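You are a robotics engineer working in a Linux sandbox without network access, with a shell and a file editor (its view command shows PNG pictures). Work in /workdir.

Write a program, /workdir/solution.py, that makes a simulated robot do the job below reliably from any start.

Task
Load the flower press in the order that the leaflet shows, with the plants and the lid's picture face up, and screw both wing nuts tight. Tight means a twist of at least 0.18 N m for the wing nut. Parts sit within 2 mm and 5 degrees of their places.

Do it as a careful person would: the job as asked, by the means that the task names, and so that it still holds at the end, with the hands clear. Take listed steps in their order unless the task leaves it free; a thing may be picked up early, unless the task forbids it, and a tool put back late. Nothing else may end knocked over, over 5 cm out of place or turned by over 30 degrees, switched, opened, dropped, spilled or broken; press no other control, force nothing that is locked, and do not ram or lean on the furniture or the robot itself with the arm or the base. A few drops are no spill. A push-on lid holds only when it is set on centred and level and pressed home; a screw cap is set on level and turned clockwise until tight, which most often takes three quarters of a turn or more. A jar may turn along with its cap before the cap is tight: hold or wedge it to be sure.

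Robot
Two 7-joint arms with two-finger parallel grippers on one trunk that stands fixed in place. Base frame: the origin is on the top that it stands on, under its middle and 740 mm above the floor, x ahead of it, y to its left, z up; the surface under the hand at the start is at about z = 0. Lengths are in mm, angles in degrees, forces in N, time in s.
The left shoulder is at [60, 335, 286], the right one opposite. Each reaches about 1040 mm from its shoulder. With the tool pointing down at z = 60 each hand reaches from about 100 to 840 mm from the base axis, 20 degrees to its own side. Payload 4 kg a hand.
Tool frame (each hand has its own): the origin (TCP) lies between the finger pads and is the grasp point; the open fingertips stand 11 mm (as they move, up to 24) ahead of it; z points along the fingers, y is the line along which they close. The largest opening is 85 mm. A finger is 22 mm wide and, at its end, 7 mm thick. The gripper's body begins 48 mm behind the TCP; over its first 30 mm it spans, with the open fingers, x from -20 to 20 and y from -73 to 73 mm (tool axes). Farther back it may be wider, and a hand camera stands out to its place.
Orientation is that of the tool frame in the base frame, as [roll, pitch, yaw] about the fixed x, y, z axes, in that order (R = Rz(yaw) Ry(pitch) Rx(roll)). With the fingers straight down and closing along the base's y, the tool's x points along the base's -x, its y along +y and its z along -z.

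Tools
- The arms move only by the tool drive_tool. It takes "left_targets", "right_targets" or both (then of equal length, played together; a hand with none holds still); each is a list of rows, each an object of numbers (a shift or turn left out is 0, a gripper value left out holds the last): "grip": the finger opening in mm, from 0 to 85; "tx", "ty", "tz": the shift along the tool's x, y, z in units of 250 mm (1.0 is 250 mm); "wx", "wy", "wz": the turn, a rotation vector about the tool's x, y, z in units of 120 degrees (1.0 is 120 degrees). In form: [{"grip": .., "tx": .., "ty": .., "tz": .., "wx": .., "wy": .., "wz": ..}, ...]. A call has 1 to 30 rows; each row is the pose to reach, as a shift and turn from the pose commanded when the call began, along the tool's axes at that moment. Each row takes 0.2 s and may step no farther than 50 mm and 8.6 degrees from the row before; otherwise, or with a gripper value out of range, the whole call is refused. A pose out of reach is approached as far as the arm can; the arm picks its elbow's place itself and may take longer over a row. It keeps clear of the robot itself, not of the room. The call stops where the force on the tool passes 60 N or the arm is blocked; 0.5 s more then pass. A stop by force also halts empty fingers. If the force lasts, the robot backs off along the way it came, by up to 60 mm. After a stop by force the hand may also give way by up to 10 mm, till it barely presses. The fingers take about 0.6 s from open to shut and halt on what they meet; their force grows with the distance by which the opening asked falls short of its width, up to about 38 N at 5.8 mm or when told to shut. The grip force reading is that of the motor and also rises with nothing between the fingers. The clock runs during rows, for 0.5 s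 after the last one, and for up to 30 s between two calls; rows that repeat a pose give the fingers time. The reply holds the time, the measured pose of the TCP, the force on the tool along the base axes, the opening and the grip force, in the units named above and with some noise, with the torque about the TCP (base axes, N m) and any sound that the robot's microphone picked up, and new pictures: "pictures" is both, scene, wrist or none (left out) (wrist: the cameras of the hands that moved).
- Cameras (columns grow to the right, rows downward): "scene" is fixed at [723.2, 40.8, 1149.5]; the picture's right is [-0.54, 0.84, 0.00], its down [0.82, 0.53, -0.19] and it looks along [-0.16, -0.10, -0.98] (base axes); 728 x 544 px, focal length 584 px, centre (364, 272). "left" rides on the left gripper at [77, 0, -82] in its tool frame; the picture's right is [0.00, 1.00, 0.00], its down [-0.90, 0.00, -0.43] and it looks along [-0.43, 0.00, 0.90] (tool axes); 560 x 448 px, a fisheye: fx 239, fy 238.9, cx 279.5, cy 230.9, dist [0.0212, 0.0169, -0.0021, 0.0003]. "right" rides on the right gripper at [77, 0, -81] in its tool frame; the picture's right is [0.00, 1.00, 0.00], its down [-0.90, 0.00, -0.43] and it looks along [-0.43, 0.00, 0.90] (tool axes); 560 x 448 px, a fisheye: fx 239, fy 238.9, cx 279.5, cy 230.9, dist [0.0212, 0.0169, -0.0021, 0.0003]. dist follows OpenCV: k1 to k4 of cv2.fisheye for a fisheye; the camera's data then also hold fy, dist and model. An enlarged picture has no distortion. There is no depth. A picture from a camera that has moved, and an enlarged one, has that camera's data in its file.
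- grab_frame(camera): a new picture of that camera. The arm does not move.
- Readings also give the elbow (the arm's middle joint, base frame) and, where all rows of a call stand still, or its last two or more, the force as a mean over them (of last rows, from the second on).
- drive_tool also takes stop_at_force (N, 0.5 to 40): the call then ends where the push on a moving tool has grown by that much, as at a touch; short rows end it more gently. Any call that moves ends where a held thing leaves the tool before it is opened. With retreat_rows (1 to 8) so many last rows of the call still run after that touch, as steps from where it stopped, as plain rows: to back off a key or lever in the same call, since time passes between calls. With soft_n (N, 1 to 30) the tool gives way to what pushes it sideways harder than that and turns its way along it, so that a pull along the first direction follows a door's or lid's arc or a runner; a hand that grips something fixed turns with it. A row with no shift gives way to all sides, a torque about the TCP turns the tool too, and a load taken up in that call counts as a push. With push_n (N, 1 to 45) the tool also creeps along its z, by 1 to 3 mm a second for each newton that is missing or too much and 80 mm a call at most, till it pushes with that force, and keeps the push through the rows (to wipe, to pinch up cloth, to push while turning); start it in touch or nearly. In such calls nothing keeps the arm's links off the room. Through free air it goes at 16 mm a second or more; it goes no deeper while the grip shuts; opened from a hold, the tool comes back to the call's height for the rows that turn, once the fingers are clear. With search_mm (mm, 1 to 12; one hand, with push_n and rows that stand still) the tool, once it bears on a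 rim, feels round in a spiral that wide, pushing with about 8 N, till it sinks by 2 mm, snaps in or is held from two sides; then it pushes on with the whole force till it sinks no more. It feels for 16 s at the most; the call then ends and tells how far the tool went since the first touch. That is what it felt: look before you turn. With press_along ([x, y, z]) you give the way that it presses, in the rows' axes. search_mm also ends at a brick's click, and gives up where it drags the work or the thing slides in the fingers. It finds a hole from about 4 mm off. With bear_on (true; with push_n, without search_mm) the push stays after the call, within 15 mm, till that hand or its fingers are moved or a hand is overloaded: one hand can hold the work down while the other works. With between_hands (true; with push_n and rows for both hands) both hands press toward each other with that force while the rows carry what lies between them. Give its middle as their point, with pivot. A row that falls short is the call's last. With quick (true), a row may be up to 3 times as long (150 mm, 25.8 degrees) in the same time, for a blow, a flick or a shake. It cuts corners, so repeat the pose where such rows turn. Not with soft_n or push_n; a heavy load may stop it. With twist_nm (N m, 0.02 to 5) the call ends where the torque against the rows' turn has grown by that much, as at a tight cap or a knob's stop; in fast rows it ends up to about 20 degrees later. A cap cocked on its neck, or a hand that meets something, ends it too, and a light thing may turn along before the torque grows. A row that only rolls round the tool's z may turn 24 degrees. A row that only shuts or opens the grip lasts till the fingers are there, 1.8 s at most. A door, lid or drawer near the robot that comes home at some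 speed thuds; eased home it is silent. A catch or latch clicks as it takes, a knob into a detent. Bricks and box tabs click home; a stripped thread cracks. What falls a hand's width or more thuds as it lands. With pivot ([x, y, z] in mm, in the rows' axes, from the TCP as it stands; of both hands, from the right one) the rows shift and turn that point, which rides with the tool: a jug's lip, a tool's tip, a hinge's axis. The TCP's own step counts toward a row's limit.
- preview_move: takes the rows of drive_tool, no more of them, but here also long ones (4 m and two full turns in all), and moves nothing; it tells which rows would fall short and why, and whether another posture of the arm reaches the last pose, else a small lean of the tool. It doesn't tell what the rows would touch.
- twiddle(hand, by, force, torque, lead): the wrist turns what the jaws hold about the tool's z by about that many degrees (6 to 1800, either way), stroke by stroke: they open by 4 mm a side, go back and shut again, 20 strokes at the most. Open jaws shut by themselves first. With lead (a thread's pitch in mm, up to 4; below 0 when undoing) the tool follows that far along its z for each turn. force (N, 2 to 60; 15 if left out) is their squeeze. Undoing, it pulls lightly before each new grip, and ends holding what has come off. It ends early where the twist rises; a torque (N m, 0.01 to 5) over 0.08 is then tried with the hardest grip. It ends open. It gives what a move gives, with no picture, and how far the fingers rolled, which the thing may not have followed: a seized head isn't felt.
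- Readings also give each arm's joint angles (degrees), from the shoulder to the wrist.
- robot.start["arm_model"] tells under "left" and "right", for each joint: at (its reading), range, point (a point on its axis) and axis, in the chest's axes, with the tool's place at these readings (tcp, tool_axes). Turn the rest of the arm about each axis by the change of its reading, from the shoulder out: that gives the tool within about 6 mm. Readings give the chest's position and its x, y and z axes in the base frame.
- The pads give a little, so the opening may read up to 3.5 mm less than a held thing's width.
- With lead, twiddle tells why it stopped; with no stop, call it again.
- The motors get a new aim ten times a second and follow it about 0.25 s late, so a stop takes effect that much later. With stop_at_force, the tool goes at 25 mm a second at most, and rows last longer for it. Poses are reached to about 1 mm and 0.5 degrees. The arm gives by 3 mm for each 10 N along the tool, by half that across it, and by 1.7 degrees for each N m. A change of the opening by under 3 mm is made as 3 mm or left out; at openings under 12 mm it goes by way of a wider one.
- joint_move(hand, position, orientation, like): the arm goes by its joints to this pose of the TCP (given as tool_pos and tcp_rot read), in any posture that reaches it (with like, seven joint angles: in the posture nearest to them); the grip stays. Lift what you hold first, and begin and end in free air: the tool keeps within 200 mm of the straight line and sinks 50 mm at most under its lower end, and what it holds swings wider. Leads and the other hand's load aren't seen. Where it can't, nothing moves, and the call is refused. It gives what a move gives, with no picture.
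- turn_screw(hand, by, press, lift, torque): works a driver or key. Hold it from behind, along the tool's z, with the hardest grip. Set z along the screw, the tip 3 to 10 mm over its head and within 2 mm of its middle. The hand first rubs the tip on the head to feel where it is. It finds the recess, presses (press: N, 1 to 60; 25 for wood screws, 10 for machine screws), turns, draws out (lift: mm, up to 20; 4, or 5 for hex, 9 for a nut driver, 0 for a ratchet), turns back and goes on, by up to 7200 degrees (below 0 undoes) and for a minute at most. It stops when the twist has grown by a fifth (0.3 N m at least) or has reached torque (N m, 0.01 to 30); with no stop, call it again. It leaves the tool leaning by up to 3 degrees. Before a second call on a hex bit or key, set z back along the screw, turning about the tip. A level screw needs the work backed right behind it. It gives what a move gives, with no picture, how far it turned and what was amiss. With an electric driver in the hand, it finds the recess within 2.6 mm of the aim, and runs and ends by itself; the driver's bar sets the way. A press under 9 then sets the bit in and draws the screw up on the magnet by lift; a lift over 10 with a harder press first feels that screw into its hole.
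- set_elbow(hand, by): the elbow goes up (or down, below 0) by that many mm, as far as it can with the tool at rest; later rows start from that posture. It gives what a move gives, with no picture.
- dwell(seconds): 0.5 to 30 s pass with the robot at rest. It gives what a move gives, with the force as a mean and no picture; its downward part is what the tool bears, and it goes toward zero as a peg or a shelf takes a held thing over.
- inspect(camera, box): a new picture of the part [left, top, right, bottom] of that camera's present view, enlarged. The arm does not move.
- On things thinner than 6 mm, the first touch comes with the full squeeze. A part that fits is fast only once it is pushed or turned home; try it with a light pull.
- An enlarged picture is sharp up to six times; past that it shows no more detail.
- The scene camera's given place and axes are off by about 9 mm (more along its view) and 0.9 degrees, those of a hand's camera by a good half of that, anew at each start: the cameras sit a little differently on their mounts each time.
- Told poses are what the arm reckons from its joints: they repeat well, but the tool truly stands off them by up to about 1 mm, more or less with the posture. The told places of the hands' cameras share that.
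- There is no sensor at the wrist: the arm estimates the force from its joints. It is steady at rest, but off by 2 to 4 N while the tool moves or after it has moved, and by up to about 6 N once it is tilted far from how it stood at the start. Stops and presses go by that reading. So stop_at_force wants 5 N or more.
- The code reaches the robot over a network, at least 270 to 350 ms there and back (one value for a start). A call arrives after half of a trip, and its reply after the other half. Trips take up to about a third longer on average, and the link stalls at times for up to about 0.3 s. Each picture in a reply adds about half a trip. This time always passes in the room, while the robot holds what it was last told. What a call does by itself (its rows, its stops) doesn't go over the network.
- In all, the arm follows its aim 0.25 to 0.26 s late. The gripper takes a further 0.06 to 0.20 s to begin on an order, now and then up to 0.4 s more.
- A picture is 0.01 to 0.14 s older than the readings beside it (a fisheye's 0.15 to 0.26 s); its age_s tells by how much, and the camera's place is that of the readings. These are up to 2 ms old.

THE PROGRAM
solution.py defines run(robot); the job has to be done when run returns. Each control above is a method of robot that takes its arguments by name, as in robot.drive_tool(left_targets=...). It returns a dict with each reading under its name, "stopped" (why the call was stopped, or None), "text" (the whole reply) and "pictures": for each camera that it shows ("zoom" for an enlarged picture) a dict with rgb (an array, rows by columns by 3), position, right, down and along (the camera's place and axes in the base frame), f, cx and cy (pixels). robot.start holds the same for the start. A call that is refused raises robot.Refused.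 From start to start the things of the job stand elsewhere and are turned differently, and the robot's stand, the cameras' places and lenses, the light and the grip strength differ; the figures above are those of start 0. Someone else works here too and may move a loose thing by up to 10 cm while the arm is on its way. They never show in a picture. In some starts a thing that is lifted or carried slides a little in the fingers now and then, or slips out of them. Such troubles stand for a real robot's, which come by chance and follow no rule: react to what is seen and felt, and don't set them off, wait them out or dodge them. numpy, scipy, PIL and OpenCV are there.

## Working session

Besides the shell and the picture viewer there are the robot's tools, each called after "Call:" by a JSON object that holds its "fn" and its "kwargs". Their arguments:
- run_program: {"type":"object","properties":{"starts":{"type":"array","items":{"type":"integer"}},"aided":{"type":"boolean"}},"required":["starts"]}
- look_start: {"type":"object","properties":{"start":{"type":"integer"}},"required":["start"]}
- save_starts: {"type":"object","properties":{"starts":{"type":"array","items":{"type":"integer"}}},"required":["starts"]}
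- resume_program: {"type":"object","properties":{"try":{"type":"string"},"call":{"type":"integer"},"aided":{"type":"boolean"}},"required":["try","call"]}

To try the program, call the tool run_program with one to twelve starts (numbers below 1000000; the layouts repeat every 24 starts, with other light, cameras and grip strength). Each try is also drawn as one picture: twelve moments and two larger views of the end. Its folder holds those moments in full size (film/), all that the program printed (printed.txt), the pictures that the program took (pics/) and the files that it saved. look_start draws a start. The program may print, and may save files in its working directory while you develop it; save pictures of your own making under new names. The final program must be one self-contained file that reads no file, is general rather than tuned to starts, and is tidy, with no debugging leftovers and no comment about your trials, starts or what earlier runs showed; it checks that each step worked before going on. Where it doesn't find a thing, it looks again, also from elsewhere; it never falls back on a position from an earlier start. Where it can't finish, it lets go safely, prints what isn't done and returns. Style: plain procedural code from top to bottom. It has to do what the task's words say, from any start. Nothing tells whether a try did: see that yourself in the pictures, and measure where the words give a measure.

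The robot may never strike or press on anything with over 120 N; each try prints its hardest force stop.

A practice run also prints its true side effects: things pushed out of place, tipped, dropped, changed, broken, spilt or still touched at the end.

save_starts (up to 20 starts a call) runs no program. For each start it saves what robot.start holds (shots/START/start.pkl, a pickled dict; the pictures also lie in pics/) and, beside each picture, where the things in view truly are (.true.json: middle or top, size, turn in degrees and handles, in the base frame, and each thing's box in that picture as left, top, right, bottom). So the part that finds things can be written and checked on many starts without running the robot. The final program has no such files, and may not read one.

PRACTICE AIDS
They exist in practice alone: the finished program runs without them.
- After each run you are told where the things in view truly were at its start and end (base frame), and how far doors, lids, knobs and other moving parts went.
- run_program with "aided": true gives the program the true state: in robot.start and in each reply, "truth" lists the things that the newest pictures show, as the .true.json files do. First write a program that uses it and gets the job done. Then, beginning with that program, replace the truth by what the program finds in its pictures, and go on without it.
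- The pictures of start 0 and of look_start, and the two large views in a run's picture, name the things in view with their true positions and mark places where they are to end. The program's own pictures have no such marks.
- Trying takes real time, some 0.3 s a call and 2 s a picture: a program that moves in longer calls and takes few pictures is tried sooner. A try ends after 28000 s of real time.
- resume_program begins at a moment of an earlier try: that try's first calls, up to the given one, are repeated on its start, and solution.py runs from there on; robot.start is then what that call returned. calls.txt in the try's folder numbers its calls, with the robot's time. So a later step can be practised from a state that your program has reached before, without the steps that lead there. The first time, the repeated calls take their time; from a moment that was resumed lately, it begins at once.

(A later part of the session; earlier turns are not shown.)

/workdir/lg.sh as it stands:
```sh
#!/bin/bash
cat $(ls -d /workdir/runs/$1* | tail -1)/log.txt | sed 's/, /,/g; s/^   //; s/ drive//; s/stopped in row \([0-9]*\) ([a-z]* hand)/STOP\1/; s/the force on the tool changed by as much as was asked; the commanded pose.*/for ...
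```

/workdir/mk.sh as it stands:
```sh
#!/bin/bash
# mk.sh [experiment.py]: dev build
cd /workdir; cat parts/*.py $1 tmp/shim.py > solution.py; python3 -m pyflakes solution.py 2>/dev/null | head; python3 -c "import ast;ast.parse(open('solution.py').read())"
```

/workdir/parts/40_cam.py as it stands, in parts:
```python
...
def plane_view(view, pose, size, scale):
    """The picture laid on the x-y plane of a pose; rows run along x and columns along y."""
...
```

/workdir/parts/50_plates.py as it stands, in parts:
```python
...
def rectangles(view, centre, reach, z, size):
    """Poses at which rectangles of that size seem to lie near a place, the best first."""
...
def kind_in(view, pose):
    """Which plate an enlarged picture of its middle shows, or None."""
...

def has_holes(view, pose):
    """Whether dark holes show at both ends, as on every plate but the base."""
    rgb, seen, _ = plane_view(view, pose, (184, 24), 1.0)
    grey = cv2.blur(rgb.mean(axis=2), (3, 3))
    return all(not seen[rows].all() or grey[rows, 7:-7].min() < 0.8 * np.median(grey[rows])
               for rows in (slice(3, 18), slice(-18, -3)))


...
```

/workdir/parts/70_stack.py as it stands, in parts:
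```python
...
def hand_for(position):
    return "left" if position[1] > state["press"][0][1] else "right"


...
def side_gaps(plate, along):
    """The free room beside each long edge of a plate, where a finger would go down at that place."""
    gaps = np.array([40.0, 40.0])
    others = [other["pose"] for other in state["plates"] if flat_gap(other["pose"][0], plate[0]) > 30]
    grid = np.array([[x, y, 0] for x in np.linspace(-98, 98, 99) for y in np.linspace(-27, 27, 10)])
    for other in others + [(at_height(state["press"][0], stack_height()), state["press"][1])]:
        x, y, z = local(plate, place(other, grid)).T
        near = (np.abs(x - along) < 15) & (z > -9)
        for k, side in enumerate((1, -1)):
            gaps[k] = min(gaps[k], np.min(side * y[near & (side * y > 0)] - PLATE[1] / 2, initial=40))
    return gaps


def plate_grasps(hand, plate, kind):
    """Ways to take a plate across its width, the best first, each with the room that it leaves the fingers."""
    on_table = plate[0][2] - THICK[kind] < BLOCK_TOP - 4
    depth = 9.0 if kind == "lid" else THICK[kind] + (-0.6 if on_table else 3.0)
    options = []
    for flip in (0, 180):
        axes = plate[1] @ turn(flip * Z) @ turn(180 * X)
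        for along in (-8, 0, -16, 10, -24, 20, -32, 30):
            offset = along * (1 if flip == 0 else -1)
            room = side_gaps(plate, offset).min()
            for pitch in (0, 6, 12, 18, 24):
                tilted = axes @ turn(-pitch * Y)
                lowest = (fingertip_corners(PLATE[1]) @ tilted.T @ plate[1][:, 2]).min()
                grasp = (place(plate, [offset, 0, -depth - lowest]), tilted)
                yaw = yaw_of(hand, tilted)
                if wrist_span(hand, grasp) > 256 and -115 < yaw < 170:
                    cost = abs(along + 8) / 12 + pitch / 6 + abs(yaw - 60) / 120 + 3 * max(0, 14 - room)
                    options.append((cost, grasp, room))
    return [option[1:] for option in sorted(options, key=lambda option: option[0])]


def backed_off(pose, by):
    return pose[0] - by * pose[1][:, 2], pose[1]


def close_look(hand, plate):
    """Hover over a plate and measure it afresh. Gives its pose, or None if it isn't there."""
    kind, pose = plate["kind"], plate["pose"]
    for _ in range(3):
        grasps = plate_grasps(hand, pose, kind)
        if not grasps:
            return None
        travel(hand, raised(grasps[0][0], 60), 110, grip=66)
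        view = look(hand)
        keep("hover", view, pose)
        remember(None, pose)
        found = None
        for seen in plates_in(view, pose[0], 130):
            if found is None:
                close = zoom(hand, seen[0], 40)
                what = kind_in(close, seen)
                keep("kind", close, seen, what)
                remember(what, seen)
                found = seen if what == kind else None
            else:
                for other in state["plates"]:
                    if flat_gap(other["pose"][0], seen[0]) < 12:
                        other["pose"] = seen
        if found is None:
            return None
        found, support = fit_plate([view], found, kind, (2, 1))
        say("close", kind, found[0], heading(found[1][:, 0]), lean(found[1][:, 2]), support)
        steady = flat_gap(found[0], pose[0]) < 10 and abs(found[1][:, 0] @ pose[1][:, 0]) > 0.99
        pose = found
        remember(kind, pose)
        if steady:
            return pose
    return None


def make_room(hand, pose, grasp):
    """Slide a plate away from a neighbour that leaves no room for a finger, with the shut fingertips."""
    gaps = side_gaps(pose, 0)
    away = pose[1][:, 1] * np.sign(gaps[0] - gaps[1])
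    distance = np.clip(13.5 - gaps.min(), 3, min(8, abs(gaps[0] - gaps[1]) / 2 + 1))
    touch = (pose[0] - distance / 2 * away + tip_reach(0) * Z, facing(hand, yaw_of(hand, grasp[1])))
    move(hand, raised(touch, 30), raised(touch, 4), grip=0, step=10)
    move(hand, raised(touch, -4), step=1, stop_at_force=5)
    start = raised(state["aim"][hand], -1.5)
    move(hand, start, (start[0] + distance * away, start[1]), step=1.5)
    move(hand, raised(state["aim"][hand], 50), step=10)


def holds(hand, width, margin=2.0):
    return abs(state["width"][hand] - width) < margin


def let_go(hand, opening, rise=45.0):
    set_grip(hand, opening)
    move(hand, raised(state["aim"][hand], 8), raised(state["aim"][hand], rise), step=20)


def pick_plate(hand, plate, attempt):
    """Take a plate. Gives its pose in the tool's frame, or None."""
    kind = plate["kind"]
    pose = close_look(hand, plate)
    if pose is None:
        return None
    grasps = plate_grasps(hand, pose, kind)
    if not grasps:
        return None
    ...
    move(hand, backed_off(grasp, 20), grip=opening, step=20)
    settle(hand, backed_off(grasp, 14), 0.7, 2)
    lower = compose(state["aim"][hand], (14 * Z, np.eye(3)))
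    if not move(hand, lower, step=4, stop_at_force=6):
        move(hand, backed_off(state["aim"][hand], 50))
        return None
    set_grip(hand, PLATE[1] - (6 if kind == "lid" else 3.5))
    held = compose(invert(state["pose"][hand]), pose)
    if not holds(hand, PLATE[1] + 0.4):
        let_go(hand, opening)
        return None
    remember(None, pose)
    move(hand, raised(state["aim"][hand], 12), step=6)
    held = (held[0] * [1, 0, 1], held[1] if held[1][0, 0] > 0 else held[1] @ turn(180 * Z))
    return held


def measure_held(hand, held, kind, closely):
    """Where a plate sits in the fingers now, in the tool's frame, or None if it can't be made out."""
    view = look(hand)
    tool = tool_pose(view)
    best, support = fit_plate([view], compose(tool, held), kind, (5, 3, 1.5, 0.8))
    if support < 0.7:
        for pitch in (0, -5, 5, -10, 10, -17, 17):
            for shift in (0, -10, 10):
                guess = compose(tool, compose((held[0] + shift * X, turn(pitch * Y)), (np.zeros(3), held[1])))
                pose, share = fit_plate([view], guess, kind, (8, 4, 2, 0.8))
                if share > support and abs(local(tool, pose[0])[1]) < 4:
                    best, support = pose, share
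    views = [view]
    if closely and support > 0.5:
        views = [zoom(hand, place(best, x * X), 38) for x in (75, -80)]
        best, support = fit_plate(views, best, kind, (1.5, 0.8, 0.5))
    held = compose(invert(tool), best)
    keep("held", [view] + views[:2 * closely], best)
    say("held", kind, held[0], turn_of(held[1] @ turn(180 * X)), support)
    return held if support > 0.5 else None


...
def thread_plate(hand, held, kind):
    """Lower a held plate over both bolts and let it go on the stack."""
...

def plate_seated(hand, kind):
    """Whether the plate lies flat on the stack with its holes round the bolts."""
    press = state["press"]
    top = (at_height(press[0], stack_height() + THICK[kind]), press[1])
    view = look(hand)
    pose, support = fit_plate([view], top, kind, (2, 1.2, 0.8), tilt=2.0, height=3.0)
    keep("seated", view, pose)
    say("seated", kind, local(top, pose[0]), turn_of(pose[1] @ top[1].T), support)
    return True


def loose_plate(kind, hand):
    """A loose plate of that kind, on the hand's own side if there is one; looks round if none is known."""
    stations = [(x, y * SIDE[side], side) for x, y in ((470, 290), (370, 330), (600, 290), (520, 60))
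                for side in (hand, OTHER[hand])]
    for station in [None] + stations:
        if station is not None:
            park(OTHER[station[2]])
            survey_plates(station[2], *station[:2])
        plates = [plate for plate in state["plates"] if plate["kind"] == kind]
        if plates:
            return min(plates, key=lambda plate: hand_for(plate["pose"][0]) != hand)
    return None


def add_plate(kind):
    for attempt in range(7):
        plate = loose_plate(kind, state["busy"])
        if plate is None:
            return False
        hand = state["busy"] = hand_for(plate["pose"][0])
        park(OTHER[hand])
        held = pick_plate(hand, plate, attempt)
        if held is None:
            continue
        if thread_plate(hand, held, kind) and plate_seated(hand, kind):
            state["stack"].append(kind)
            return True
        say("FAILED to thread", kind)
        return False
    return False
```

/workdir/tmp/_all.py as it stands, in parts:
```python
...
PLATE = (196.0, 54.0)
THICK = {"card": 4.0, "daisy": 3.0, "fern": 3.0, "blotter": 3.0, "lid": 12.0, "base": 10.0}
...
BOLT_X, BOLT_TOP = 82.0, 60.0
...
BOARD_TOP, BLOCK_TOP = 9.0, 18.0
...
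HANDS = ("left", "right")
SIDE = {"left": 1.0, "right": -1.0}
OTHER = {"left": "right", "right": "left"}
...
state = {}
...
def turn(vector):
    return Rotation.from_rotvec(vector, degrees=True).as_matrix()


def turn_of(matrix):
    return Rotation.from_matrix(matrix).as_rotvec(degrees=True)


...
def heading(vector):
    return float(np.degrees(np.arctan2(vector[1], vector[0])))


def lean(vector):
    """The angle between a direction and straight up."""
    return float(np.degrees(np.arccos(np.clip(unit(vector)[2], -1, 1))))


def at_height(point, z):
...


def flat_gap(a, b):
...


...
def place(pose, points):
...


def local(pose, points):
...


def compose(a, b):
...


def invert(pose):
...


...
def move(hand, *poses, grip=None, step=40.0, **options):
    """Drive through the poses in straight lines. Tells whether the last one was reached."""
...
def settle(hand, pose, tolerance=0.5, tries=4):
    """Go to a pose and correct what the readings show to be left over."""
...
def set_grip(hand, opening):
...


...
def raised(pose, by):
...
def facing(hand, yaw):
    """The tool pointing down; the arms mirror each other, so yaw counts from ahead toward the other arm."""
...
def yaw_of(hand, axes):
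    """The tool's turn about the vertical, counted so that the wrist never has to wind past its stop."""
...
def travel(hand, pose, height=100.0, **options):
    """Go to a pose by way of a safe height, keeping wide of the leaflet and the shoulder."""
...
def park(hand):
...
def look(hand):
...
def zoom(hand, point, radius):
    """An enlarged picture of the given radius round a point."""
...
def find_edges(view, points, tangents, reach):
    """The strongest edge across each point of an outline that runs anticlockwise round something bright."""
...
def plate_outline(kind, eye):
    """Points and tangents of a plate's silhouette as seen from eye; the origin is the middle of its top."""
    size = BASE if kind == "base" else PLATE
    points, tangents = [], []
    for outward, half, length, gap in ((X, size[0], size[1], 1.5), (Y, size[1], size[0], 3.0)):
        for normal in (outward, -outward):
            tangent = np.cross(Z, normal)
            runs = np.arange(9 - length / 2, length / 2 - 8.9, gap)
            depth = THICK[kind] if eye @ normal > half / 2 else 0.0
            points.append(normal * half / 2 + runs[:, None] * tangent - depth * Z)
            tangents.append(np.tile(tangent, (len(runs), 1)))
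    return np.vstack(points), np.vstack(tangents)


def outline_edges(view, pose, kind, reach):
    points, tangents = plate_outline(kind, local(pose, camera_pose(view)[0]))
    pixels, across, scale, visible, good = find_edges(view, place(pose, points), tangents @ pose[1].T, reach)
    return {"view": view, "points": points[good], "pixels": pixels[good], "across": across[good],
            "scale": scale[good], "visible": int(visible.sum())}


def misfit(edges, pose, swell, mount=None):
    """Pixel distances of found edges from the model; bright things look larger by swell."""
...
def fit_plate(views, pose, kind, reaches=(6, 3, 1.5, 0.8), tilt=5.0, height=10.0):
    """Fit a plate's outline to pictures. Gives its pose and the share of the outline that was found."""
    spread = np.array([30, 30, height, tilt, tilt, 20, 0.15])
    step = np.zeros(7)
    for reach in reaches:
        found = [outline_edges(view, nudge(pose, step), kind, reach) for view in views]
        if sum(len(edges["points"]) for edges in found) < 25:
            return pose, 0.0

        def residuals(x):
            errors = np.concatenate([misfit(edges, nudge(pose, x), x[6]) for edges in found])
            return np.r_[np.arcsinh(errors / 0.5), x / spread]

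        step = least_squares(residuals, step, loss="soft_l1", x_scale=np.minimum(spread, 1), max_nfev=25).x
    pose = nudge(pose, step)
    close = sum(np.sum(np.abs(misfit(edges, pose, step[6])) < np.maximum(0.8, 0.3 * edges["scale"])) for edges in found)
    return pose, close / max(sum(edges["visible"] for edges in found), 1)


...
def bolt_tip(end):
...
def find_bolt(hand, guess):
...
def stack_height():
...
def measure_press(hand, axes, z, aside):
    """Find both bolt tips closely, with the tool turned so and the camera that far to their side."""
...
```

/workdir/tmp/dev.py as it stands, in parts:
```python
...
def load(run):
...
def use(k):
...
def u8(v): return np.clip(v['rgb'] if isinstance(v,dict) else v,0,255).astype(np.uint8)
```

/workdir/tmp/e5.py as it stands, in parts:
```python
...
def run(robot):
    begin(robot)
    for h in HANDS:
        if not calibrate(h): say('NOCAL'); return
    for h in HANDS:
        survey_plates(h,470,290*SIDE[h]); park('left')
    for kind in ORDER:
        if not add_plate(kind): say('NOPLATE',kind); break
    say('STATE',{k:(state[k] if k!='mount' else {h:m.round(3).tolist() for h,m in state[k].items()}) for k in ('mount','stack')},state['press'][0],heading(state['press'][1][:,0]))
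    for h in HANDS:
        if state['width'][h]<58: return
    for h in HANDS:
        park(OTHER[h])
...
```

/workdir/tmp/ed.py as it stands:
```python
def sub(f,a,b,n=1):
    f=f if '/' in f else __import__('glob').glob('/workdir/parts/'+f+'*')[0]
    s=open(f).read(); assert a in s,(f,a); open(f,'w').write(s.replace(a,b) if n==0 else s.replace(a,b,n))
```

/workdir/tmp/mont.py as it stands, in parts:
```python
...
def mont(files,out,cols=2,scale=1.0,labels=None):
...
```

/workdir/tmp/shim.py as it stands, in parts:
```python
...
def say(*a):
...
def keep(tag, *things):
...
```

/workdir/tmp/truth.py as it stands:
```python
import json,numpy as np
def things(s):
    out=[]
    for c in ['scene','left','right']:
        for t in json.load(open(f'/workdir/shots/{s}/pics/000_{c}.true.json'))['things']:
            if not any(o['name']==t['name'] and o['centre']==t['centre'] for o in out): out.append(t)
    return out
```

View /workdir/tmp/m.png

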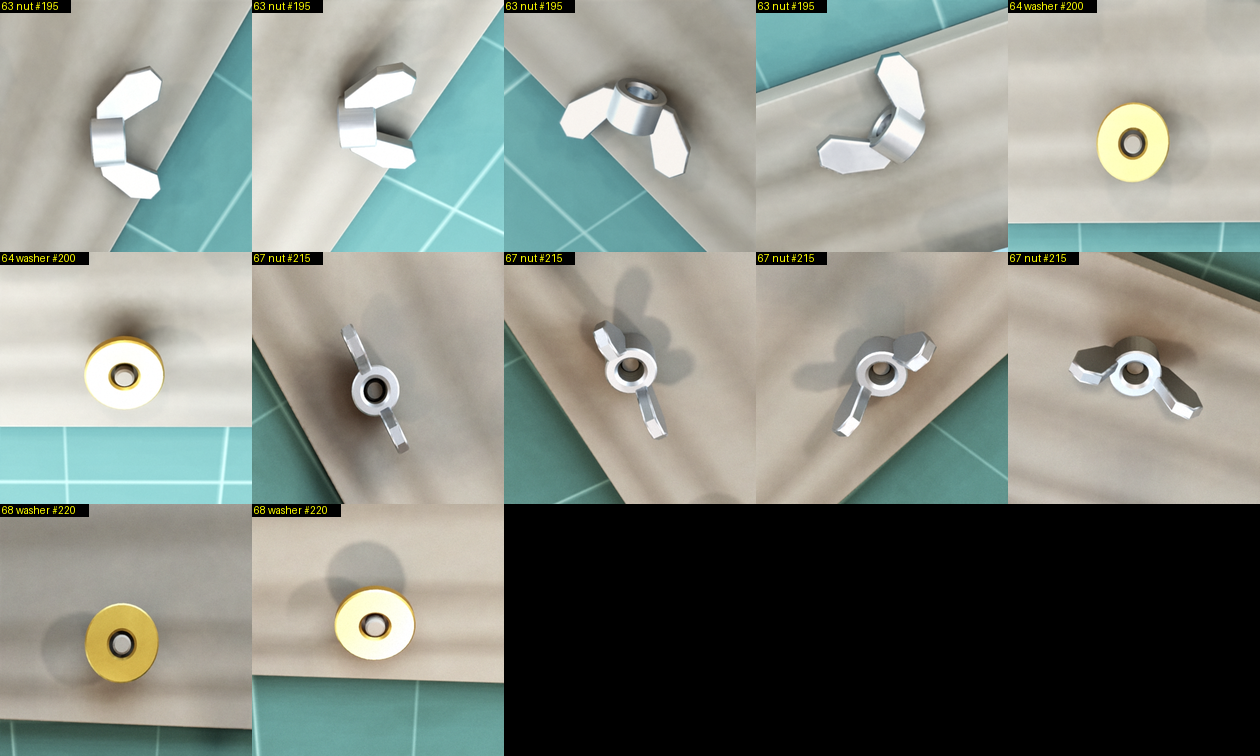

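```bash
cd /workdir && python3 - <<'E'
import sys; sys.path.insert(0,'tmp')
from ed import sub
# per-side support
sub('45','''    points, tangents = [], []
    for outward''','''    points, tangents = [], []
    for outward''')
sub('45','''"scale": scale[good], "visible": int(visible.sum())}''','''"scale": scale[good], "sides": sides[good], "visible": np.bincount(sides[visible], minlength=4)}''')
sub('45','''    pixels, across, scale, visible, good = find_edges(view, place(pose, points), tangents @ pose[1].T, reach)
''','''    pixels, across, scale, visible, good = find_edges(view, place(pose, points), tangents @ pose[1].T, reach)
    sides = np.argmax(tangents @ np.array([X, Y, -X, -Y]).T, axis=1)
''')
sub('45','''    close = sum(np.sum(np.abs(misfit(edges, pose, step[6])) < np.maximum(0.8, 0.3 * edges["scale"])) for edges in found)
    return pose, close / max(sum(edges["visible"] for edges in found), 1)
''','''    close = sum(np.bincount(edges["sides"], np.abs(misfit(edges, pose, step[6])) < np.maximum(0.8, 0.3 * edges["scale"]), 4)
                for edges in found)
    visible = sum(edges["visible"] for edges in found)
    worst = np.min(close / np.maximum(visible, 1), where=visible > 8, initial=1.0)
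    return pose, 0.65 * close.sum() / max(visible.sum(), 1) + 0.35 * worst
''')
s=open('parts/50_plates.py').read()
s=s[:s.index('def has_holes')]+'''def part_of_press(kind, pose):
    """Whether something that looks like a loose plate is the top of the stack."""
    if flat_gap(pose[0], state["press"][0]) > 15:
        return False
    return kind == state["stack"][-1] if state["stack"] else lean(pose[1][:, 2]) < 5 and pose[0][2] < 30


def overlap(a, b):
    x, y, _ = local(a, b[0])
    return abs(x) < 120 and abs(y) < 15 and abs(a[1][:, 0] @ b[1][:, 0]) > 0.95


def plates_in(views, centre, reach, heights=(20, 5)):
    """The poses of the plates that the pictures show near a place, the nearest first."""
    guesses = [guess for z in heights for view in views for guess in rectangles(view, centre, reach, z, PLATE)]
    found = []
    for position, axes, _ in guesses:
        if all(flat_gap(position, pose[0]) > 6 for support, pose in found if support > 0.9):
            pose, support = fit_plate(views, (position, axes), "card", (8, 5, 3, 1.5))
            if support > 0.6 and lean(pose[1][:, 2]) < 28 and -8 < pose[0][2] < 75:
                found.append((support, pose))
    poses = []
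    for _, pose in sorted(found, key=lambda item: -item[0]):
        if not any(overlap(other, pose) for other in poses):
            poses.append(pose)
    return sorted(poses, key=lambda pose: flat_gap(pose[0], centre))


def remember(kind, pose):
    state["plates"] = [plate for plate in state["plates"] if flat_gap(plate["pose"][0], pose[0]) > 25]
    if kind is not None and not part_of_press(kind, pose):
        state["plates"].append({"kind": kind, "pose": pose})


def survey_plates(hand, x, y, heights=(20, 5)):
    """Look down from two places at a height and list the loose plates that both pictures agree on."""
    park(OTHER[hand])
    views = []
    for aside in (35, -35):
        travel(hand, (np.array([max(x, 370), y + aside, 215.0]), facing(hand, 175)), 130, grip=85)
        views.append(look(hand))
    keep("survey", views)
    for pose in plates_in(views, np.array([x, y, 0.0]), 260, heights):
        if all(flat_gap(plate["pose"][0], pose[0]) > 15 for plate in state["plates"]):
            close = zoom(hand, pose[0], 40)
            kind = kind_in(close, pose)
            keep("kind", close, pose, kind)
            say("plate", kind, pose[0], heading(pose[1][:, 0]), lean(pose[1][:, 2]))
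            remember(kind, pose)
'''
open('parts/50_plates.py','w').write(s)

s=open('parts/70_stack.py').read()
a=s.index('def close_look'); b=s.index('def make_room')
s=s[:a]+'''def close_look(hand, plate):
    """Hover over a plate and measure it afresh. Gives its pose, or None if it isn't there."""
    kind, pose = plate["kind"], plate["pose"]
    for _ in range(3):
        grasps = plate_grasps(hand, pose, kind)
        remember(None, pose)
        if not grasps:
            return None
        travel(hand, raised(grasps[0][0], 60), 110, grip=66)
        view = look(hand)
        keep("hover", view, pose)
        found = None
        for seen in plates_in([view], pose[0], 130, sorted({round(pose[0][2] / 7) * 7, 21, 7})):
            if found is None:
                close = zoom(hand, seen[0], 40)
                what = kind_in(close, seen)
                keep("kind", close, seen, what)
                found = seen if what == kind and not part_of_press(what, seen) else None
            for other in state["plates"]:
                if flat_gap(other["pose"][0], seen[0]) < 12:
                    other["pose"] = seen
        if found is None:
            return None
        found, support = fit_plate([view], found, kind, (2, 1))
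        say("close", kind, found[0], heading(found[1][:, 0]), lean(found[1][:, 2]), support)
        steady = flat_gap(found[0], pose[0]) < 10 and abs(found[1][:, 0] @ pose[1][:, 0]) > 0.99
        pose = found
        remember(kind, pose)
        if steady:
            return pose
    return None


'''+s[b:]
a=s.index('def pick_plate'); b=s.index('def measure_held')
s=s[:a]+'''def reach_down(hand, distance, touch):
    """Advance along the fingers; with touch, on to the ground. Tells whether the hand got there."""
    start = state["pose"][hand]
    goal = compose(state["aim"][hand], ((distance + 5 * touch) * Z, np.eye(3)))
    arrived = move(hand, goal, step=4, stop_at_force=6)
    return arrived or local(start, state["pose"][hand][0])[2] > distance - 2


def pick_plate(hand, plate, attempt):
    """Take a plate. Gives its pose in the tool's frame, or None."""
    kind = plate["kind"]
    pose = close_look(hand, plate)
    grasps = [] if pose is None else plate_grasps(hand, pose, kind)
    if not grasps:
        return None
    grasp, room = grasps[0] if attempt < 3 else grasps[min(3 * attempt, len(grasps) - 1)]
    say("grasp", grasp[0], yaw_of(hand, grasp[1]), lean(-grasp[1][:, 2]), room)
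    if room < 10.5 and attempt < 4:
        make_room(hand, pose, grasp)
        return None
    opening = PLATE[1] + np.clip(room - 7, 4, 11)
    move(hand, backed_off(grasp, 22), grip=opening, step=20)
    settle(hand, backed_off(grasp, 16), 0.7, 2)
    arrived = reach_down(hand, 16, kind != "lid" and not on_block(pose, kind))
    view = look(hand)
    seen, support = fit_plate([view], pose, kind, (3, 1.5, 0.8))
    keep("between", view, seen)
    say("between", arrived, seen[0] - pose[0], support)
    if arrived and support > 0.55:
        held = compose(invert(state["pose"][hand]), seen)
        set_grip(hand, PLATE[1] - (6 if kind == "lid" else 4))
        if holds(hand, PLATE[1] + 0.3):
            remember(None, pose)
            state["taken from"] = state["aim"][hand]
            move(hand, raised(state["aim"][hand], 12), step=6)
            return held[0] * [1, 0, 1], held[1] if held[1][0, 0] > 0 else held[1] @ turn(180 * Z)
    let_go(hand, opening, 60)
    return None


def put_back(hand, opening):
    """Set what the hand holds down where it came from."""
    travel(hand, raised(state["taken from"], 15), 100)
    move(hand, state["taken from"], step=3, stop_at_force=6)
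    let_go(hand, opening, 60)


'''+s[b:]
a=s.index('def plate_seated')
s=s[:a]+'''def plate_seated(hand, kind):
    """Whether that plate lies flat on the stack with its holes round the bolts."""
    for z in (105, 125):
        press = state["press"]
        axes = press[1] @ turn(180 * X)
        axes = axes if axes[:, 0] @ facing(hand, 90)[:, 0] > 0 else axes @ turn(180 * Z)
        travel(hand, (at_height(press[0], z) - 8 * axes[:, 0], axes), z, grip=64)
        top = (at_height(press[0], stack_height() + THICK[kind]), press[1])
        view = look(hand)
        pose, support = fit_plate([view], top, kind, (2, 1.2, 0.8), tilt=2.0, height=3.0)
        tips = [find_bolt(hand, bolt_tip(end)) for end in (-1, 1)]
        close = zoom(hand, top[0], 40)
        what = kind_in(close, top)
        keep("seated", [view, close], pose)
        say("seated", kind, what, local(top, pose[0]), turn_of(pose[1] @ top[1].T), support)
        if support > 0.45 and what == kind and all(tip is not None for tip in tips):
            off = max(flat_gap(tip, place(pose, end * BOLT_X * X)) for tip, end in zip(tips, (-1, 1)))
            say("  off", off)
            if off < 4 and lean(pose[1][:, 2]) < 3 and abs(pose[0][2] - top[0][2]) < 4.5:
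                return True
        if z == 105:
            measure_press(hand, axes, 105, 30)
    return False


def loose_plate(kind, hand):
    """A loose plate of that kind, on the hand's own side if there is one; looks round if none is known."""
    stations = [(side, x, y * SIDE[side]) for x, y in ((470, 290), (330, 330), (600, 290), (520, 60))
                for side in (hand, OTHER[hand])]
    for station in [None] + stations:
        if station is not None:
            survey_plates(*station)
        plates = [plate for plate in state["plates"] if plate["kind"] == kind]
        if plates:
            return min(plates, key=lambda plate: (flat_gap(plate["pose"][0], state["press"][0]) > 110,
                                                  hand_for(plate["pose"][0]) != hand))
    return None


def add_plate(kind):
    """Put the next plate on the stack, trying again after a miss or a slip."""
    for attempt in range(8):
        plate = loose_plate(kind, state["busy"])
        if plate is None:
            return False
        hand = state["busy"] = hand_for(plate["pose"][0])
        park(OTHER[hand])
        held = pick_plate(hand, plate, attempt)
        if held is None:
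            continue
        threaded = thread_plate(hand, held, kind)
        if not threaded and holds(hand, PLATE[1] + 0.3):
            put_back(hand, 64)
        x, y, _ = state["pose"][hand][0]
        if flat_gap((x, y), state["press"][0]) < 30 and plate_seated(hand, kind):
            state["stack"].append(kind)
            return True
        say("FAILED to thread", kind)
        state["plates"] = []
        survey_plates(hand, x, y, (5, 20, 35, 50, 64))
    return False
'''
s=s.replace('''    on_table = plate[0][2] - THICK[kind] < BLOCK_TOP - 4
    depth = 9.0 if kind == "lid" else THICK[kind] + (-0.6 if on_table else 3.0)
''','''    depth = 9.0 if kind == "lid" else THICK[kind] + (3.0 if on_block(plate, kind) else -1.0)
''')
s=s.replace('''def plate_grasps(''','''def on_block(plate, kind):
    return abs(plate[0][2] - THICK[kind] - BLOCK_TOP) < 4 and flat_gap(plate[0], state["press"][0]) > 100


def plate_grasps(''')
s=s.replace('''    others = [other["pose"] for other in state["plates"] if flat_gap(other["pose"][0], plate[0]) > 30]
''','''    others = [other["pose"] for other in state["plates"]]
    others.append((at_height(state["press"][0], stack_height()), state["press"][1]))
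''').replace('''    for other in others + [(at_height(state["press"][0], stack_height()), state["press"][1])]:
''','''    for other in [other for other in others if flat_gap(other[0], plate[0]) > 30]:
''').replace('PLATE[1] + 0.4','PLATE[1] + 0.3')
open('parts/70_stack.py','w').write(s)
sub('tmp/e5.py','''    for h in HANDS:
        survey_plates(h,470,290*SIDE[h]); park('left')
''','''    survey_plates('right',470,-290)
''')
E
./mk.sh tmp/e5.py; cat > sm.sh <<'E'
#!/bin/bash
# sm.sh NNN [regex]: say-lines only
./lg.sh $1 400 | grep -v '^#' | grep -E "${2:-.}" | sed 's/  */ /g; s/\[ /[/g; s/ \]/]/g' | cut -c1-${3:-130}
E
chmod +x sm.sh
```

```text
(no output)
```

Call:
{"fn": "run_program", "kwargs": {"starts": [7,22,4], "aided": true}}

```text
start 7: the program ran to its end; ended at 608 s after 425 calls; force stops 0; side effects: none; picture: runs/015_start7/film.png
truly, at the start (base frame, mm): flower press base middle [442.0, 71.0, 30.0], turned 108.0 degrees; corrugated card middle [422.0, -234.0, 20.0], turned 88.0 degrees; daisy sheet middle [586.0, -240.0, 20.0], turned 88.0 degrees; blotter middle [340.0, -232.0, 20.0], turned 88.0 degrees; corrugated card middle [578.0, 313.0, 20.0], turned 90.0 degrees; fern sheet middle [414.0, 313.0, 20.0], turned 90.0 degrees; blotter middle [496.0, 313.0, 20.0], turned 90.0 degrees; corrugated card middle [504.0, -237.0, 20.0], turned 88.0 degrees; press lid middle [253.0, 366.0, 17.0], turned -19.0 degrees; brass washer middle [544.0, -372.0, 20.0], turned 88.0 degrees; brass washer middle [540.0, 446.0, 20.0], turned 90.0 degrees; wing nut middle [469.0, -369.0, 19.0], turned 178.0 degrees; wing nut middle [387.0, 458.0, 15.0], turned -147.0 degrees; fern sheet board middle [455.0, 340.0, 11.0], turned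 90.0 degrees; flower press leaflet middle [170.0, 32.0, 133.0], turned 90.0 degrees; daisy sheet board middle [462.0, -263.0, 11.0], turned 88.0 degrees
truly, at the end (base frame, mm): flower press base middle [445.0, 73.0, 30.0], turned 108.0 degrees; corrugated card middle [422.0, -234.0, 20.0], turned 88.0 degrees; daisy sheet middle [446.0, 74.0, 19.0], turned 109.0 degrees; blotter middle [340.0, -232.0, 20.0], turned 88.0 degrees; corrugated card middle [444.0, 74.0, 26.0], turned 109.0 degrees; fern sheet middle [414.0, 313.0, 20.0], turned 90.0 degrees; blotter middle [445.0, 74.0, 22.0], turned 109.0 degrees; corrugated card middle [446.0, 73.0, 16.0], turned 109.0 degrees; press lid middle [253.0, 366.0, 17.0], turned -19.0 degrees; brass washer middle [544.0, -372.0, 20.0], turned 88.0 degrees; brass washer middle [540.0, 446.0, 20.0], turned 90.0 degrees; wing nut middle [469.0, -369.0, 19.0], turned 178.0 degrees; wing nut middle [387.0, 458.0, 15.0], turned -147.0 degrees; daisy sheet board middle [462.0, -263.0, 11.0], turned 88.0 degrees; fern sheet board middle [455.0, 340.0, 11.0], turned 90.0 degrees

start 22: the program ran to its end; ended at 469 s after 351 calls; force stops 0; side effects: none; picture: runs/015_start22/film.png
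truly, at the start (base frame, mm): flower press base middle [461.0, 23.0, 30.0], turned 81.0 degrees; corrugated card middle [464.0, -263.0, 20.0], turned 90.0 degrees; daisy sheet middle [628.0, -263.0, 20.0], turned 90.0 degrees; blotter middle [382.0, -263.0, 20.0], turned 90.0 degrees; corrugated card middle [628.0, 263.0, 20.0], turned 90.0 degrees; fern sheet middle [464.0, 263.0, 20.0], turned 90.0 degrees; blotter middle [546.0, 263.0, 20.0], turned 90.0 degrees; corrugated card middle [546.0, -263.0, 20.0], turned 90.0 degrees; press lid middle [403.0, 273.0, 22.0], turned 90.0 degrees; brass washer middle [590.0, -396.0, 20.0], turned 90.0 degrees; brass washer middle [590.0, 396.0, 20.0], turned 90.0 degrees; wing nut middle [453.0, -450.0, 7.0], turned 110.0 degrees; wing nut middle [432.0, 426.0, 7.0], turned 20.0 degrees; fern sheet board middle [505.0, 290.0, 11.0], turned 90.0 degrees; daisy sheet board middle [505.0, -290.0, 11.0], turned 90.0 degrees; flower press leaflet middle [224.0, 12.0, 133.0], turned 89.0 degrees
truly, at the end (base frame, mm): flower press base middle [462.0, 21.0, 30.0], turned 81.0 degrees; corrugated card middle [462.0, 22.0, 16.0], turned 81.0 degrees; daisy sheet middle [462.0, 21.0, 19.0], turned 81.0 degrees; blotter middle [462.0, 21.0, 22.0], turned 81.0 degrees; corrugated card middle [462.0, 21.0, 35.0], turned 81.0 degrees; fern sheet middle [461.0, 21.0, 29.0], turned 81.0 degrees; blotter middle [462.0, 21.0, 32.0], turned 81.0 degrees; corrugated card middle [461.0, 21.0, 26.0], turned 81.0 degrees; press lid middle [462.0, 21.0, 43.0], turned 81.0 degrees; brass washer middle [590.0, -396.0, 20.0], turned 90.0 degrees; brass washer middle [590.0, 396.0, 20.0], turned 90.0 degrees; wing nut middle [453.0, -450.0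, 7.0], turned 110.0 degrees; wing nut middle [432.0, 426.0, 7.0], turned 20.0 degrees; daisy sheet board middle [505.0, -290.0, 11.0], turned 90.0 degrees; fern sheet board middle [505.0, 290.0, 11.0], turned 90.0 degrees

start 4: the program ran to its end; ended at 509 s after 356 calls; force stops 0; side effects: none; picture: runs/015_start4/film.png
truly, at the start (base frame, mm): flower press base middle [464.0, 74.0, 30.0], turned 78.0 degrees; corrugated card middle [423.0, -233.0, 20.0], turned 91.0 degrees; daisy sheet middle [587.0, -229.0, 20.0], turned 91.0 degrees; blotter middle [341.0, -235.0, 20.0], turned 91.0 degrees; corrugated card middle [578.0, 313.0, 20.0], turned 90.0 degrees; fern sheet middle [414.0, 313.0, 20.0], turned 90.0 degrees; blotter middle [496.0, 313.0, 20.0], turned 90.0 degrees; corrugated card middle [505.0, -231.0, 20.0], turned 91.0 degrees; press lid middle [260.0, 360.0, 17.0], turned 152.0 degrees; brass washer middle [552.0, -363.0, 20.0], turned 91.0 degrees; brass washer middle [540.0, 446.0, 20.0], turned 90.0 degrees; wing nut middle [521.0, -375.0, 16.0], turned -82.0 degrees; wing nut middle [385.0, 475.0, 9.0], turned 6.0 degrees; fern sheet board middle [455.0, 340.0, 11.0], turned 90.0 degrees; daisy sheet board middle [465.0, -259.0, 11.0], turned 91.0 degrees; flower press leaflet middle [174.0, 4.0, 133.0], turned 93.0 degrees
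truly, at the end (base frame, mm): flower press base middle [465.0, 75.0, 30.0], turned 78.0 degrees; corrugated card middle [465.0, 75.0, 32.0], turned 77.0 degrees; daisy sheet middle [465.0, 74.0, 19.0], turned 78.0 degrees; blotter middle [465.0, 75.0, 29.0], turned 77.0 degrees; corrugated card middle [465.0, 76.0, 26.0], turned 77.0 degrees; fern sheet middle [414.0, 313.0, 20.0], turned 90.0 degrees; blotter middle [465.0, 75.0, 22.0], turned 78.0 degrees; corrugated card middle [465.0, 74.0, 16.0], turned 78.0 degrees; press lid middle [466.0, 75.0, 40.0], turned 78.0 degrees; brass washer middle [552.0, -363.0, 20.0], turned 91.0 degrees; brass washer middle [540.0, 446.0, 20.0], turned 90.0 degrees; wing nut middle [520.0, -373.0, 15.0], turned -82.0 degrees; wing nut middle [385.0, 475.0, 9.0], turned 6.0 degrees; daisy sheet board middle [465.0, -259.0, 11.0], turned 91.0 degrees; fern sheet board middle [455.0, 340.0, 11.0], turned 90.0 degrees
```

```bash
cd /workdir && sed -i 's#runs/$1\* | tail -1)#runs/$1* | tail -1)#' lg.sh; ./sm.sh 015_start7 | grep -v -E 'bolt|spacing|held|ends' | awk '/seated card/{c++} c>=2' | head -50; echo; ./sm.sh 015_start4 | grep -v -E 'bolt|spacing|held|ends' | awk '/seated card/{c++} c>=2' | head -30
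```

```text
[106 149s] seated card card [-1.18 -0.99 -2.63] [1.74 0.03 -0.15] 0.92
[106 149s] off 2.81
[109 154s] close daisy [586.46 -239.74 19.88] 87.84 0.3 1.0
[109 154s] grasp [586.09 -247.76 34.21] 87.84 0.3 40.0
[114 162s] between True [-0.05 -0.24 0.4] 1.0
[195 260s] seated daisy daisy [7.24 -0.94 5.5] [0.26 -0.05 -0.17] 0.59
[195 260s] off 7.44
[204 269s] seated daisy daisy [6.95 -0.33 5.96] [0.41 0.01 -0.32] 0.56
[204 269s] off 7.32
[204 269s] FAILED to thread daisy
[209 277s] plate daisy [443.88 73.04 23.03] 108.52 4.02
[210 277s] plate card [560.96 283.53 46.8] 89.88 6.14
[211 277s] plate blotter [414.32 312.56 23.06] 89.61 0.87
[212 277s] plate blotter [495.68 311.33 24.02] 89.54 0.43
[213 277s] plate card [581.05 306.26 20.13] 92.62 4.62
[214 277s] plate card [423.1 -228.62 13.29] 86.56 5.92
[223 303s] plate daisy [441.8 80.95 24.06] 108.1 2.55
[232 319s] plate daisy [444.69 71.1 16.6] 108.16 2.4
[236 330s] close daisy [444.67 72.94 20.57] 108.38 1.17 0.98
[236 330s] grasp [444.72 72.55 39.95] 108.37 4.86 40.0
[240 337s] between True [-0.96 0.94 0.42] 0.96
[265 365s] seated daisy daisy [-0.25 -1.2 -2.05] [1.46 0.26 -0.16] 0.96
[265 365s] off 1.94
[270 374s] close blotter [496.15 313.43 21.17] 89.74 1.49 1.0
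[273 378s] close blotter [495.96 313.48 20.53] 89.68 0.81 1.0
[273 378s] grasp [495.8 321.5 34.87] 90.32 0.81 11.55
[279 386s] between True [0.38 0.31 0.01] 0.99
[302 412s] seated blotter blotter [1.86 -1.02 -1.95] [-0.67 -0.25 -0.21] 0.68
[302 412s] off 2.62
[305 418s] close card [578.3 313.9 22.31] 89.64 0.16 1.0
[308 421s] close card [578.04 313.67 21.31] 89.65 0.71 1.0
[308 421s] grasp [578.26 321.68 34.65] 90.35 0.71 40.0
[314 429s] between True [0.09 0.12 -0.03] 1.0
[339 458s] seated card card [0.59 -0.54 -0.47] [-1.21 -0.03 -0.12] 0.7
[339 458s] off 1.22
[345 467s] plate blotter [413.55 313.74 20.28] 89.77 0.59
[351 477s] plate blotter [340.89 -230.91 21.29] 87.92 1.06
[357 487s] plate blotter [252.04 367.67 22.34] 160.67 6.22
[378 530s] plate card [445.72 74.49 23.08] 108.47 1.88
[379 530s] plate lid [773.22 1.07 9.07] 95.65 5.11
[385 542s] plate card [445.46 74.86 25.44] 108.46 0.94
[385 542s] NOPLATE fern
[385 542s] STATE {'mount': {'left': [-4.065,-2.224,10.653,0.232,-0.389,0.305],'right': [-5.533,-1.911,3.996,0.404,0.126,0.046],'sc

[74 111s] seated card card [-2.04 -1.27 -1.97] [2.16 0.01 0.35] 0.79
[74 111s] off 3.47
[77 117s] close daisy [586.82 -229.2 19.25] 91.38 0.43 1.0
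[77 117s] grasp [587.12 -237.22 33.59] 91.38 0.43 40.0
[81 123s] between True [0.42 -0.28 0.84] 1.0
[102 147s] seated daisy daisy [-1.43 -1. -0.33] [1.85 -0.2 0.05] 0.96
[102 147s] off 2.95
[116 174s] plate blotter [495.58 313.42 21.54] 90.04 0.72
[117 174s] plate None [413.5 313.47 20.5] 90.05 0.59
[118 174s] plate card [578.45 313.41 22.05] 90.34 2.85
[119 174s] plate daisy [464.68 74.64 22.71] 78.27 0.35
[120 174s] plate lid [257.78 361.07 22.46] 152.2 6.81
[123 183s] close blotter [495.53 313.47 20.2] 89.95 0.55 1.0
[123 183s] grasp [495.68 321.49 34.54] 90.05 0.55 30.06
[127 189s] between True [0.02 -0.25 1.27] 1.0
[151 216s] seated blotter blotter [0.1 -0.82 -2.54] [0.87 -0.46 -0.32] 0.8
[151 216s] off 1.47
[154 222s] close card [577.32 313.01 21.71] 89.96 0.94 1.0
[154 222s] grasp [577.11 321. 35.07] 90.04 0.94 40.0
[160 230s] between True [0.23 0.13 0.18] 1.0
[185 259s] seated card card [-0.13 -0.59 -0.28] [-1.22 0.13 -0.13] 0.74
[185 259s] off 0.99
[189 268s] close fern [341.11 -234.67 19.65] 91.4 0.21 1.0
[189 268s] grasp [341.26 -242.67 34.] 91.4 0.21 30.6
[193 274s] between True [0.3 0.04 0.52] 1.0
[215 299s] seated fern fern [0.83 0.35 -1.02] [0.34 0.46 0.03] 0.8
[215 299s] off 0.99
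[225 318s] plate None [413.71 313.25 20.6] 90.11 0.32
[226 318s] plate blotter [463.08 78.66 37.] 78.28 1.68
[229 325s] close blotter [464.37 74.53 29.98] 77.77 0.4 0.99
```

```bash
cd /workdir && cat > tmp/t1.py <<'E'
from dev import *
ims=[];lab=[]
for r in ('015_start7','015_start4','015_start22'):
    K=load(r); seen=set()
    for k in K:
        if k[0]=='kind':
            v,p,kind=use(k); key=(v['hand'],round(p[0][0]/30),round(p[0][1]/60),kind)
            if key in seen: continue
            seen.add(key)
            rgb,s,pts=plane_view(v,p,(80,44),2.0); c=np.median(rgb[s],0).astype(int) if s.any() else 0
            ims.append(u8(v)); lab.append(f'{r[9:]} {kind} {c}')
mont(ims,'tmp/m.png',9,0.28,lab)
E
python3 tmp/t1.py; ./sm.sh 015_start7 | sed -n '1,26p;38,64p'
```

```text
[15 27s] cal left 6 [-4.06 -2.22 10.65 0.23 -0.39 0.3] [442.26 71.45 14.] 107.92 0.34
[28 54s] cal right 6 [-5.53 -1.91 4. 0.4 0.13 0.05] [442.55 70.82 14.] 108.03 0.43
[33 60s] plate card [504.66 -237.62 21.94] 87.99 1.39
[34 60s] plate card [422.46 -234.2 20.9] 87.85 0.41
[35 60s] plate daisy [586.82 -240.73 21.02] 88.12 1.94
[36 60s] plate blotter [340.59 -231.23 19.89] 87.81 0.64
[39 69s] close card [503.77 -237.1 20.57] 87.82 1.19 1.0
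[39 69s] grasp [503.18 -245.11 33.9] 87.81 1.19 30.15
[43 75s] between True [0.43 0.44 0.61] 0.98
[47 81s] bolt [1.62 0.36 0.] 0.75
[49 84s] bolt [0.81 0.21 0.] 0.73
[49 84s] spacing 164.11
[52 84s] held card [7.26 0.07 12.47] [1.7 0.06 0.09] 1.0
[58 94s] held card [7.41 -0.2 12.59] [1.14 0.07 0.19] 0.96
[61 98s] bolt [-0.45 0.26 0.] 0.76
[63 101s] bolt [-0.11 -0.04 0.] 0.73
[63 101s] spacing 163.61
[66 101s] held card [7.14 0.07 12.5] [1.69 -0.02 0.14] 1.0
[74 113s] held card [7.47 -0.18 12.83] [1.13 -2.59 0.31] 0.94
[74 113s] ends [48.38 57.78]
[77 118s] bolt [-0.06 0.45 0.] 0.74
[79 121s] bolt [0.13 -0.07 0.] 0.74
[79 121s] spacing 163.44
[82 121s] held card [7.3 0.16 12.68] [1.69 -2.77 0.26] 0.98
[89 132s] held card [7.53 -0.08 12.52] [1.91 -3.66 0.37] 0.94
[89 132s] ends [50.68 53.43]
[109 154s] close daisy [586.46 -239.74 19.88] 87.84 0.3 1.0
[109 154s] grasp [586.09 -247.76 34.21] 87.84 0.3 40.0
[114 162s] between True [-0.05 -0.24 0.4] 1.0
[118 169s] bolt [0.21 0.25 0.] 0.74
[120 172s] bolt [0.06 -0.04 0.] 0.73
[120 172s] spacing 163.78
[123 172s] held daisy [7.23 0.06 14.58] [-1.17 -0.05 0.17] 1.0
[131 184s] held daisy [7.38 -0.19 14.5] [-1.37 -0.09 0.23] 0.97
[134 189s] bolt [-0.29 0.41 0.] 0.74
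[136 192s] bolt [0.25 0.26 0.] 0.72
[136 192s] spacing 163.68
[139 192s] held daisy [7.23 0.08 14.48] [-1.23 -0.2 0.19] 1.0
[145 201s] held daisy [7.35 -0.18 14.42] [-1.23 -0.2 0.24] 0.96
[148 205s] bolt [0.14 0.28 0.] 0.74
[150 208s] bolt [-0.02 -0.29 0.] 0.73
[150 208s] spacing 163.51
[153 208s] held daisy [7.15 0.04 14.57] [-1.18 -0.3 0.19] 1.0
[159 218s] held daisy [7.29 -0.27 14.35] [-1.88 -0.35 0.25] 0.96
[162 222s] bolt [-0.07 -0.36 0.] 0.73
[164 225s] bolt [-0.38 -0.24 0.] 0.73
[164 225s] spacing 164.21
[167 225s] held daisy [7.19 0.08 14.47] [-1.22 -0.4 0.21] 1.0
[172 234s] held daisy [7.38 -0.25 14.5] [-1.75 -0.5 0.27] 0.98
[175 238s] bolt [0. 0.4 0.] 0.75
[177 241s] bolt [0.49 -0.11 0.] 0.71
[177 241s] spacing 163.36
[180 241s] held daisy [7.25 0.09 14.61] [-1.22 -0.62 0.21] 1.0
```

View /workdir/tmp/m.png

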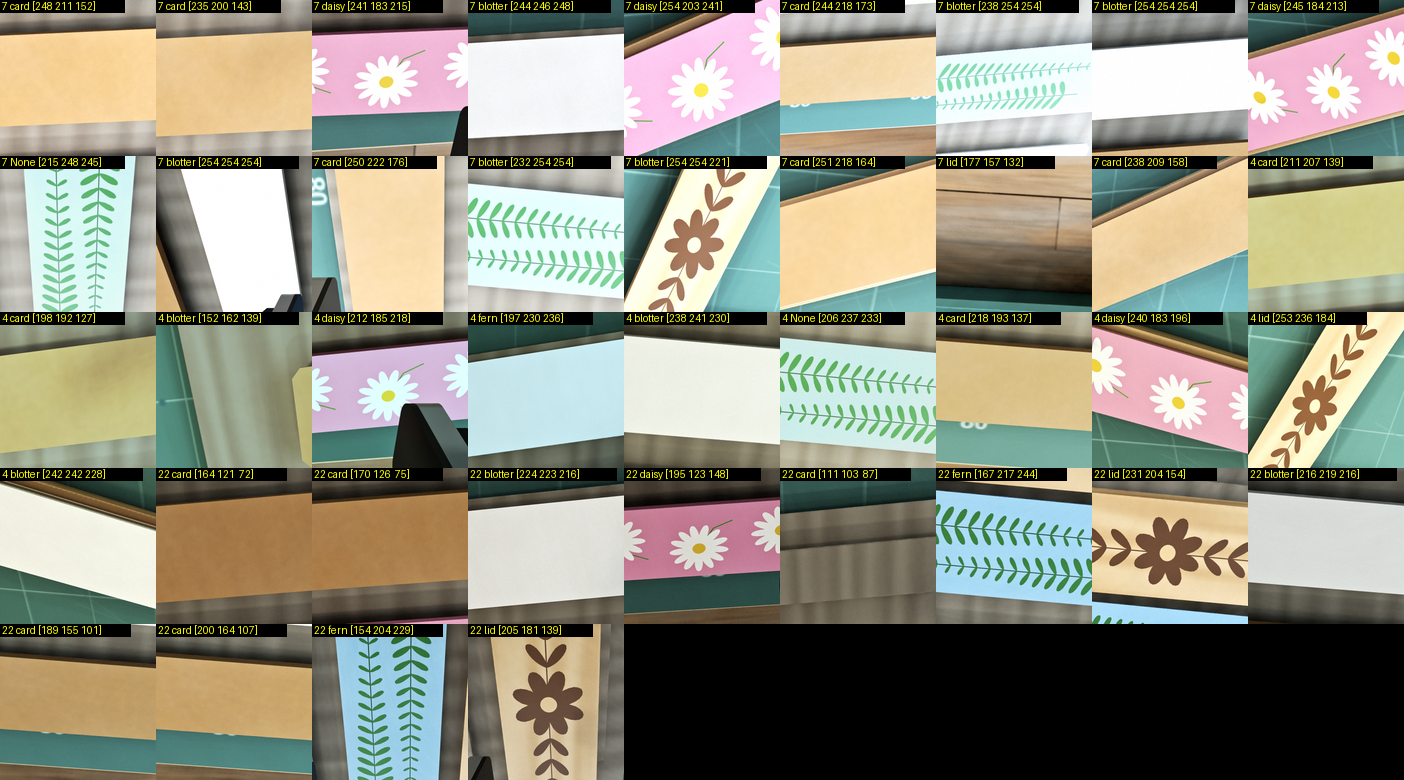

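```bash
cd /workdir && ./lg.sh 015_start7 190 | grep -B1 "stop_at" | grep -v '^--' | sed 's/ M\[[^]]*\]//; s/ J\[[^]]*\]//; s/{.stop_at_force.: 6}/*/' | sed -n '3,26p'; cat > tmp/t1.py <<'E'
from dev import *
K=load('015_start7'); ims=[];lab=[]
for k in K:
    if k[0]=='held' and k[1] in (58,131,145,159,172):
        vs,p=use(k); v=vs[0]
        im=u8(v); ims.append(im[0:330,130:430]); lab.append(str(k[1]))
mont(ims,'tmp/m.png',5,1,lab)
E
python3 tmp/t1.py
```

```text
#56 r [445.3,64.1,79.4] [178.2,-0.1,108.2] F[-0.3,-2.6,-1.0] w53.9/17.3  
#57 r [444.9,63.7,74.4] [178.2,-0.1,108.2] F[-1.2,-1.3,-0.3] w53.9/17.1 * STOP5: force
#72 r [444.5,64.8,79.4] [178.5,0.3,108.6] F[-0.6,-0.5,0.2] w53.9/17.6  
#73 r [444.7,64.8,70.0] [178.5,0.7,108.5] F[0.0,-0.6,3.7] w53.9/17.7 * 
#87 r [445.3,64.0,79.5] [178.4,-2.7,108.7] F[-0.1,-0.5,-2.1] w53.9/17.7  
#88 r [445.6,63.5,68.2] [178.4,-2.7,108.7] F[-0.2,-1.3,1.3] w53.9/17.4 * 
[89 132s] ends [50.68 53.43]
#90 r [445.6,63.5,37.3] [178.4,-2.7,108.7] F[0.3,1.5,-0.3] w53.9/17.2 * 
#112 r [586.4,-247.6,50.3] [179.9,0.0,87.8] F[-0.2,-1.7,-1.3] w66.9/0.1  
#113 r [586.1,-247.7,34.7] [179.9,0.0,87.8] F[-0.3,-1.9,0.2] w66.9/0.0 * 
#129 r [446.2,64.4,80.4] [-179.1,-0.2,108.6] F[-0.9,-1.3,-1.9] w53.9/16.9  
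#130 r [446.2,64.1,75.2] [-179.1,-0.2,108.6] F[0.0,-1.2,-0.1] w53.9/17.3 * STOP5: force
#143 r [446.6,64.7,80.1] [-178.8,-0.4,108.6] F[0.4,-1.0,-0.3] w53.9/17.1  
#144 r [446.6,64.9,76.0] [-178.7,-0.3,108.5] F[-0.7,-2.1,-0.4] w53.9/17.6 * STOP5: force
#157 r [446.2,65.3,80.4] [-178.8,-0.4,108.6] F[-1.5,-0.3,0.6] w53.9/16.5  
#158 r [446.7,64.8,75.9] [-178.7,-0.4,108.6] F[-0.6,-2.4,2.0] w53.9/17.0 * STOP5: force
#170 r [446.7,64.6,80.4] [-178.7,-0.4,108.8] F[-1.3,-2.6,1.0] w53.9/17.5  
#171 r [446.6,64.8,75.4] [-178.6,-0.3,108.7] F[-1.6,-1.7,1.5] w53.9/16.9 * STOP5: force
#185 r [446.2,64.7,80.7] [-178.8,-0.7,108.7] F[-1.6,-1.7,-0.3] w53.9/17.5  
#186 r [446.0,64.6,70.0] [-178.8,-0.7,108.7] F[0.2,-1.0,-1.4] w53.9/17.2 * 
[187 252s] ends [51.58 53.81]
#188 r [446.5,64.8,40.1] [-178.8,-0.7,108.7] F[-0.3,-1.7,-0.9] w53.9/16.8 * 
#238 r [444.3,73.5,56.5] [179.7,4.8,108.6] F[-3.0,0.3,1.4] w66.0/0.0  
#239 r [444.6,72.2,35.7] [179.7,4.8,108.5] F[-1.5,-0.3,0.9] w66.0/0.1 * 
```

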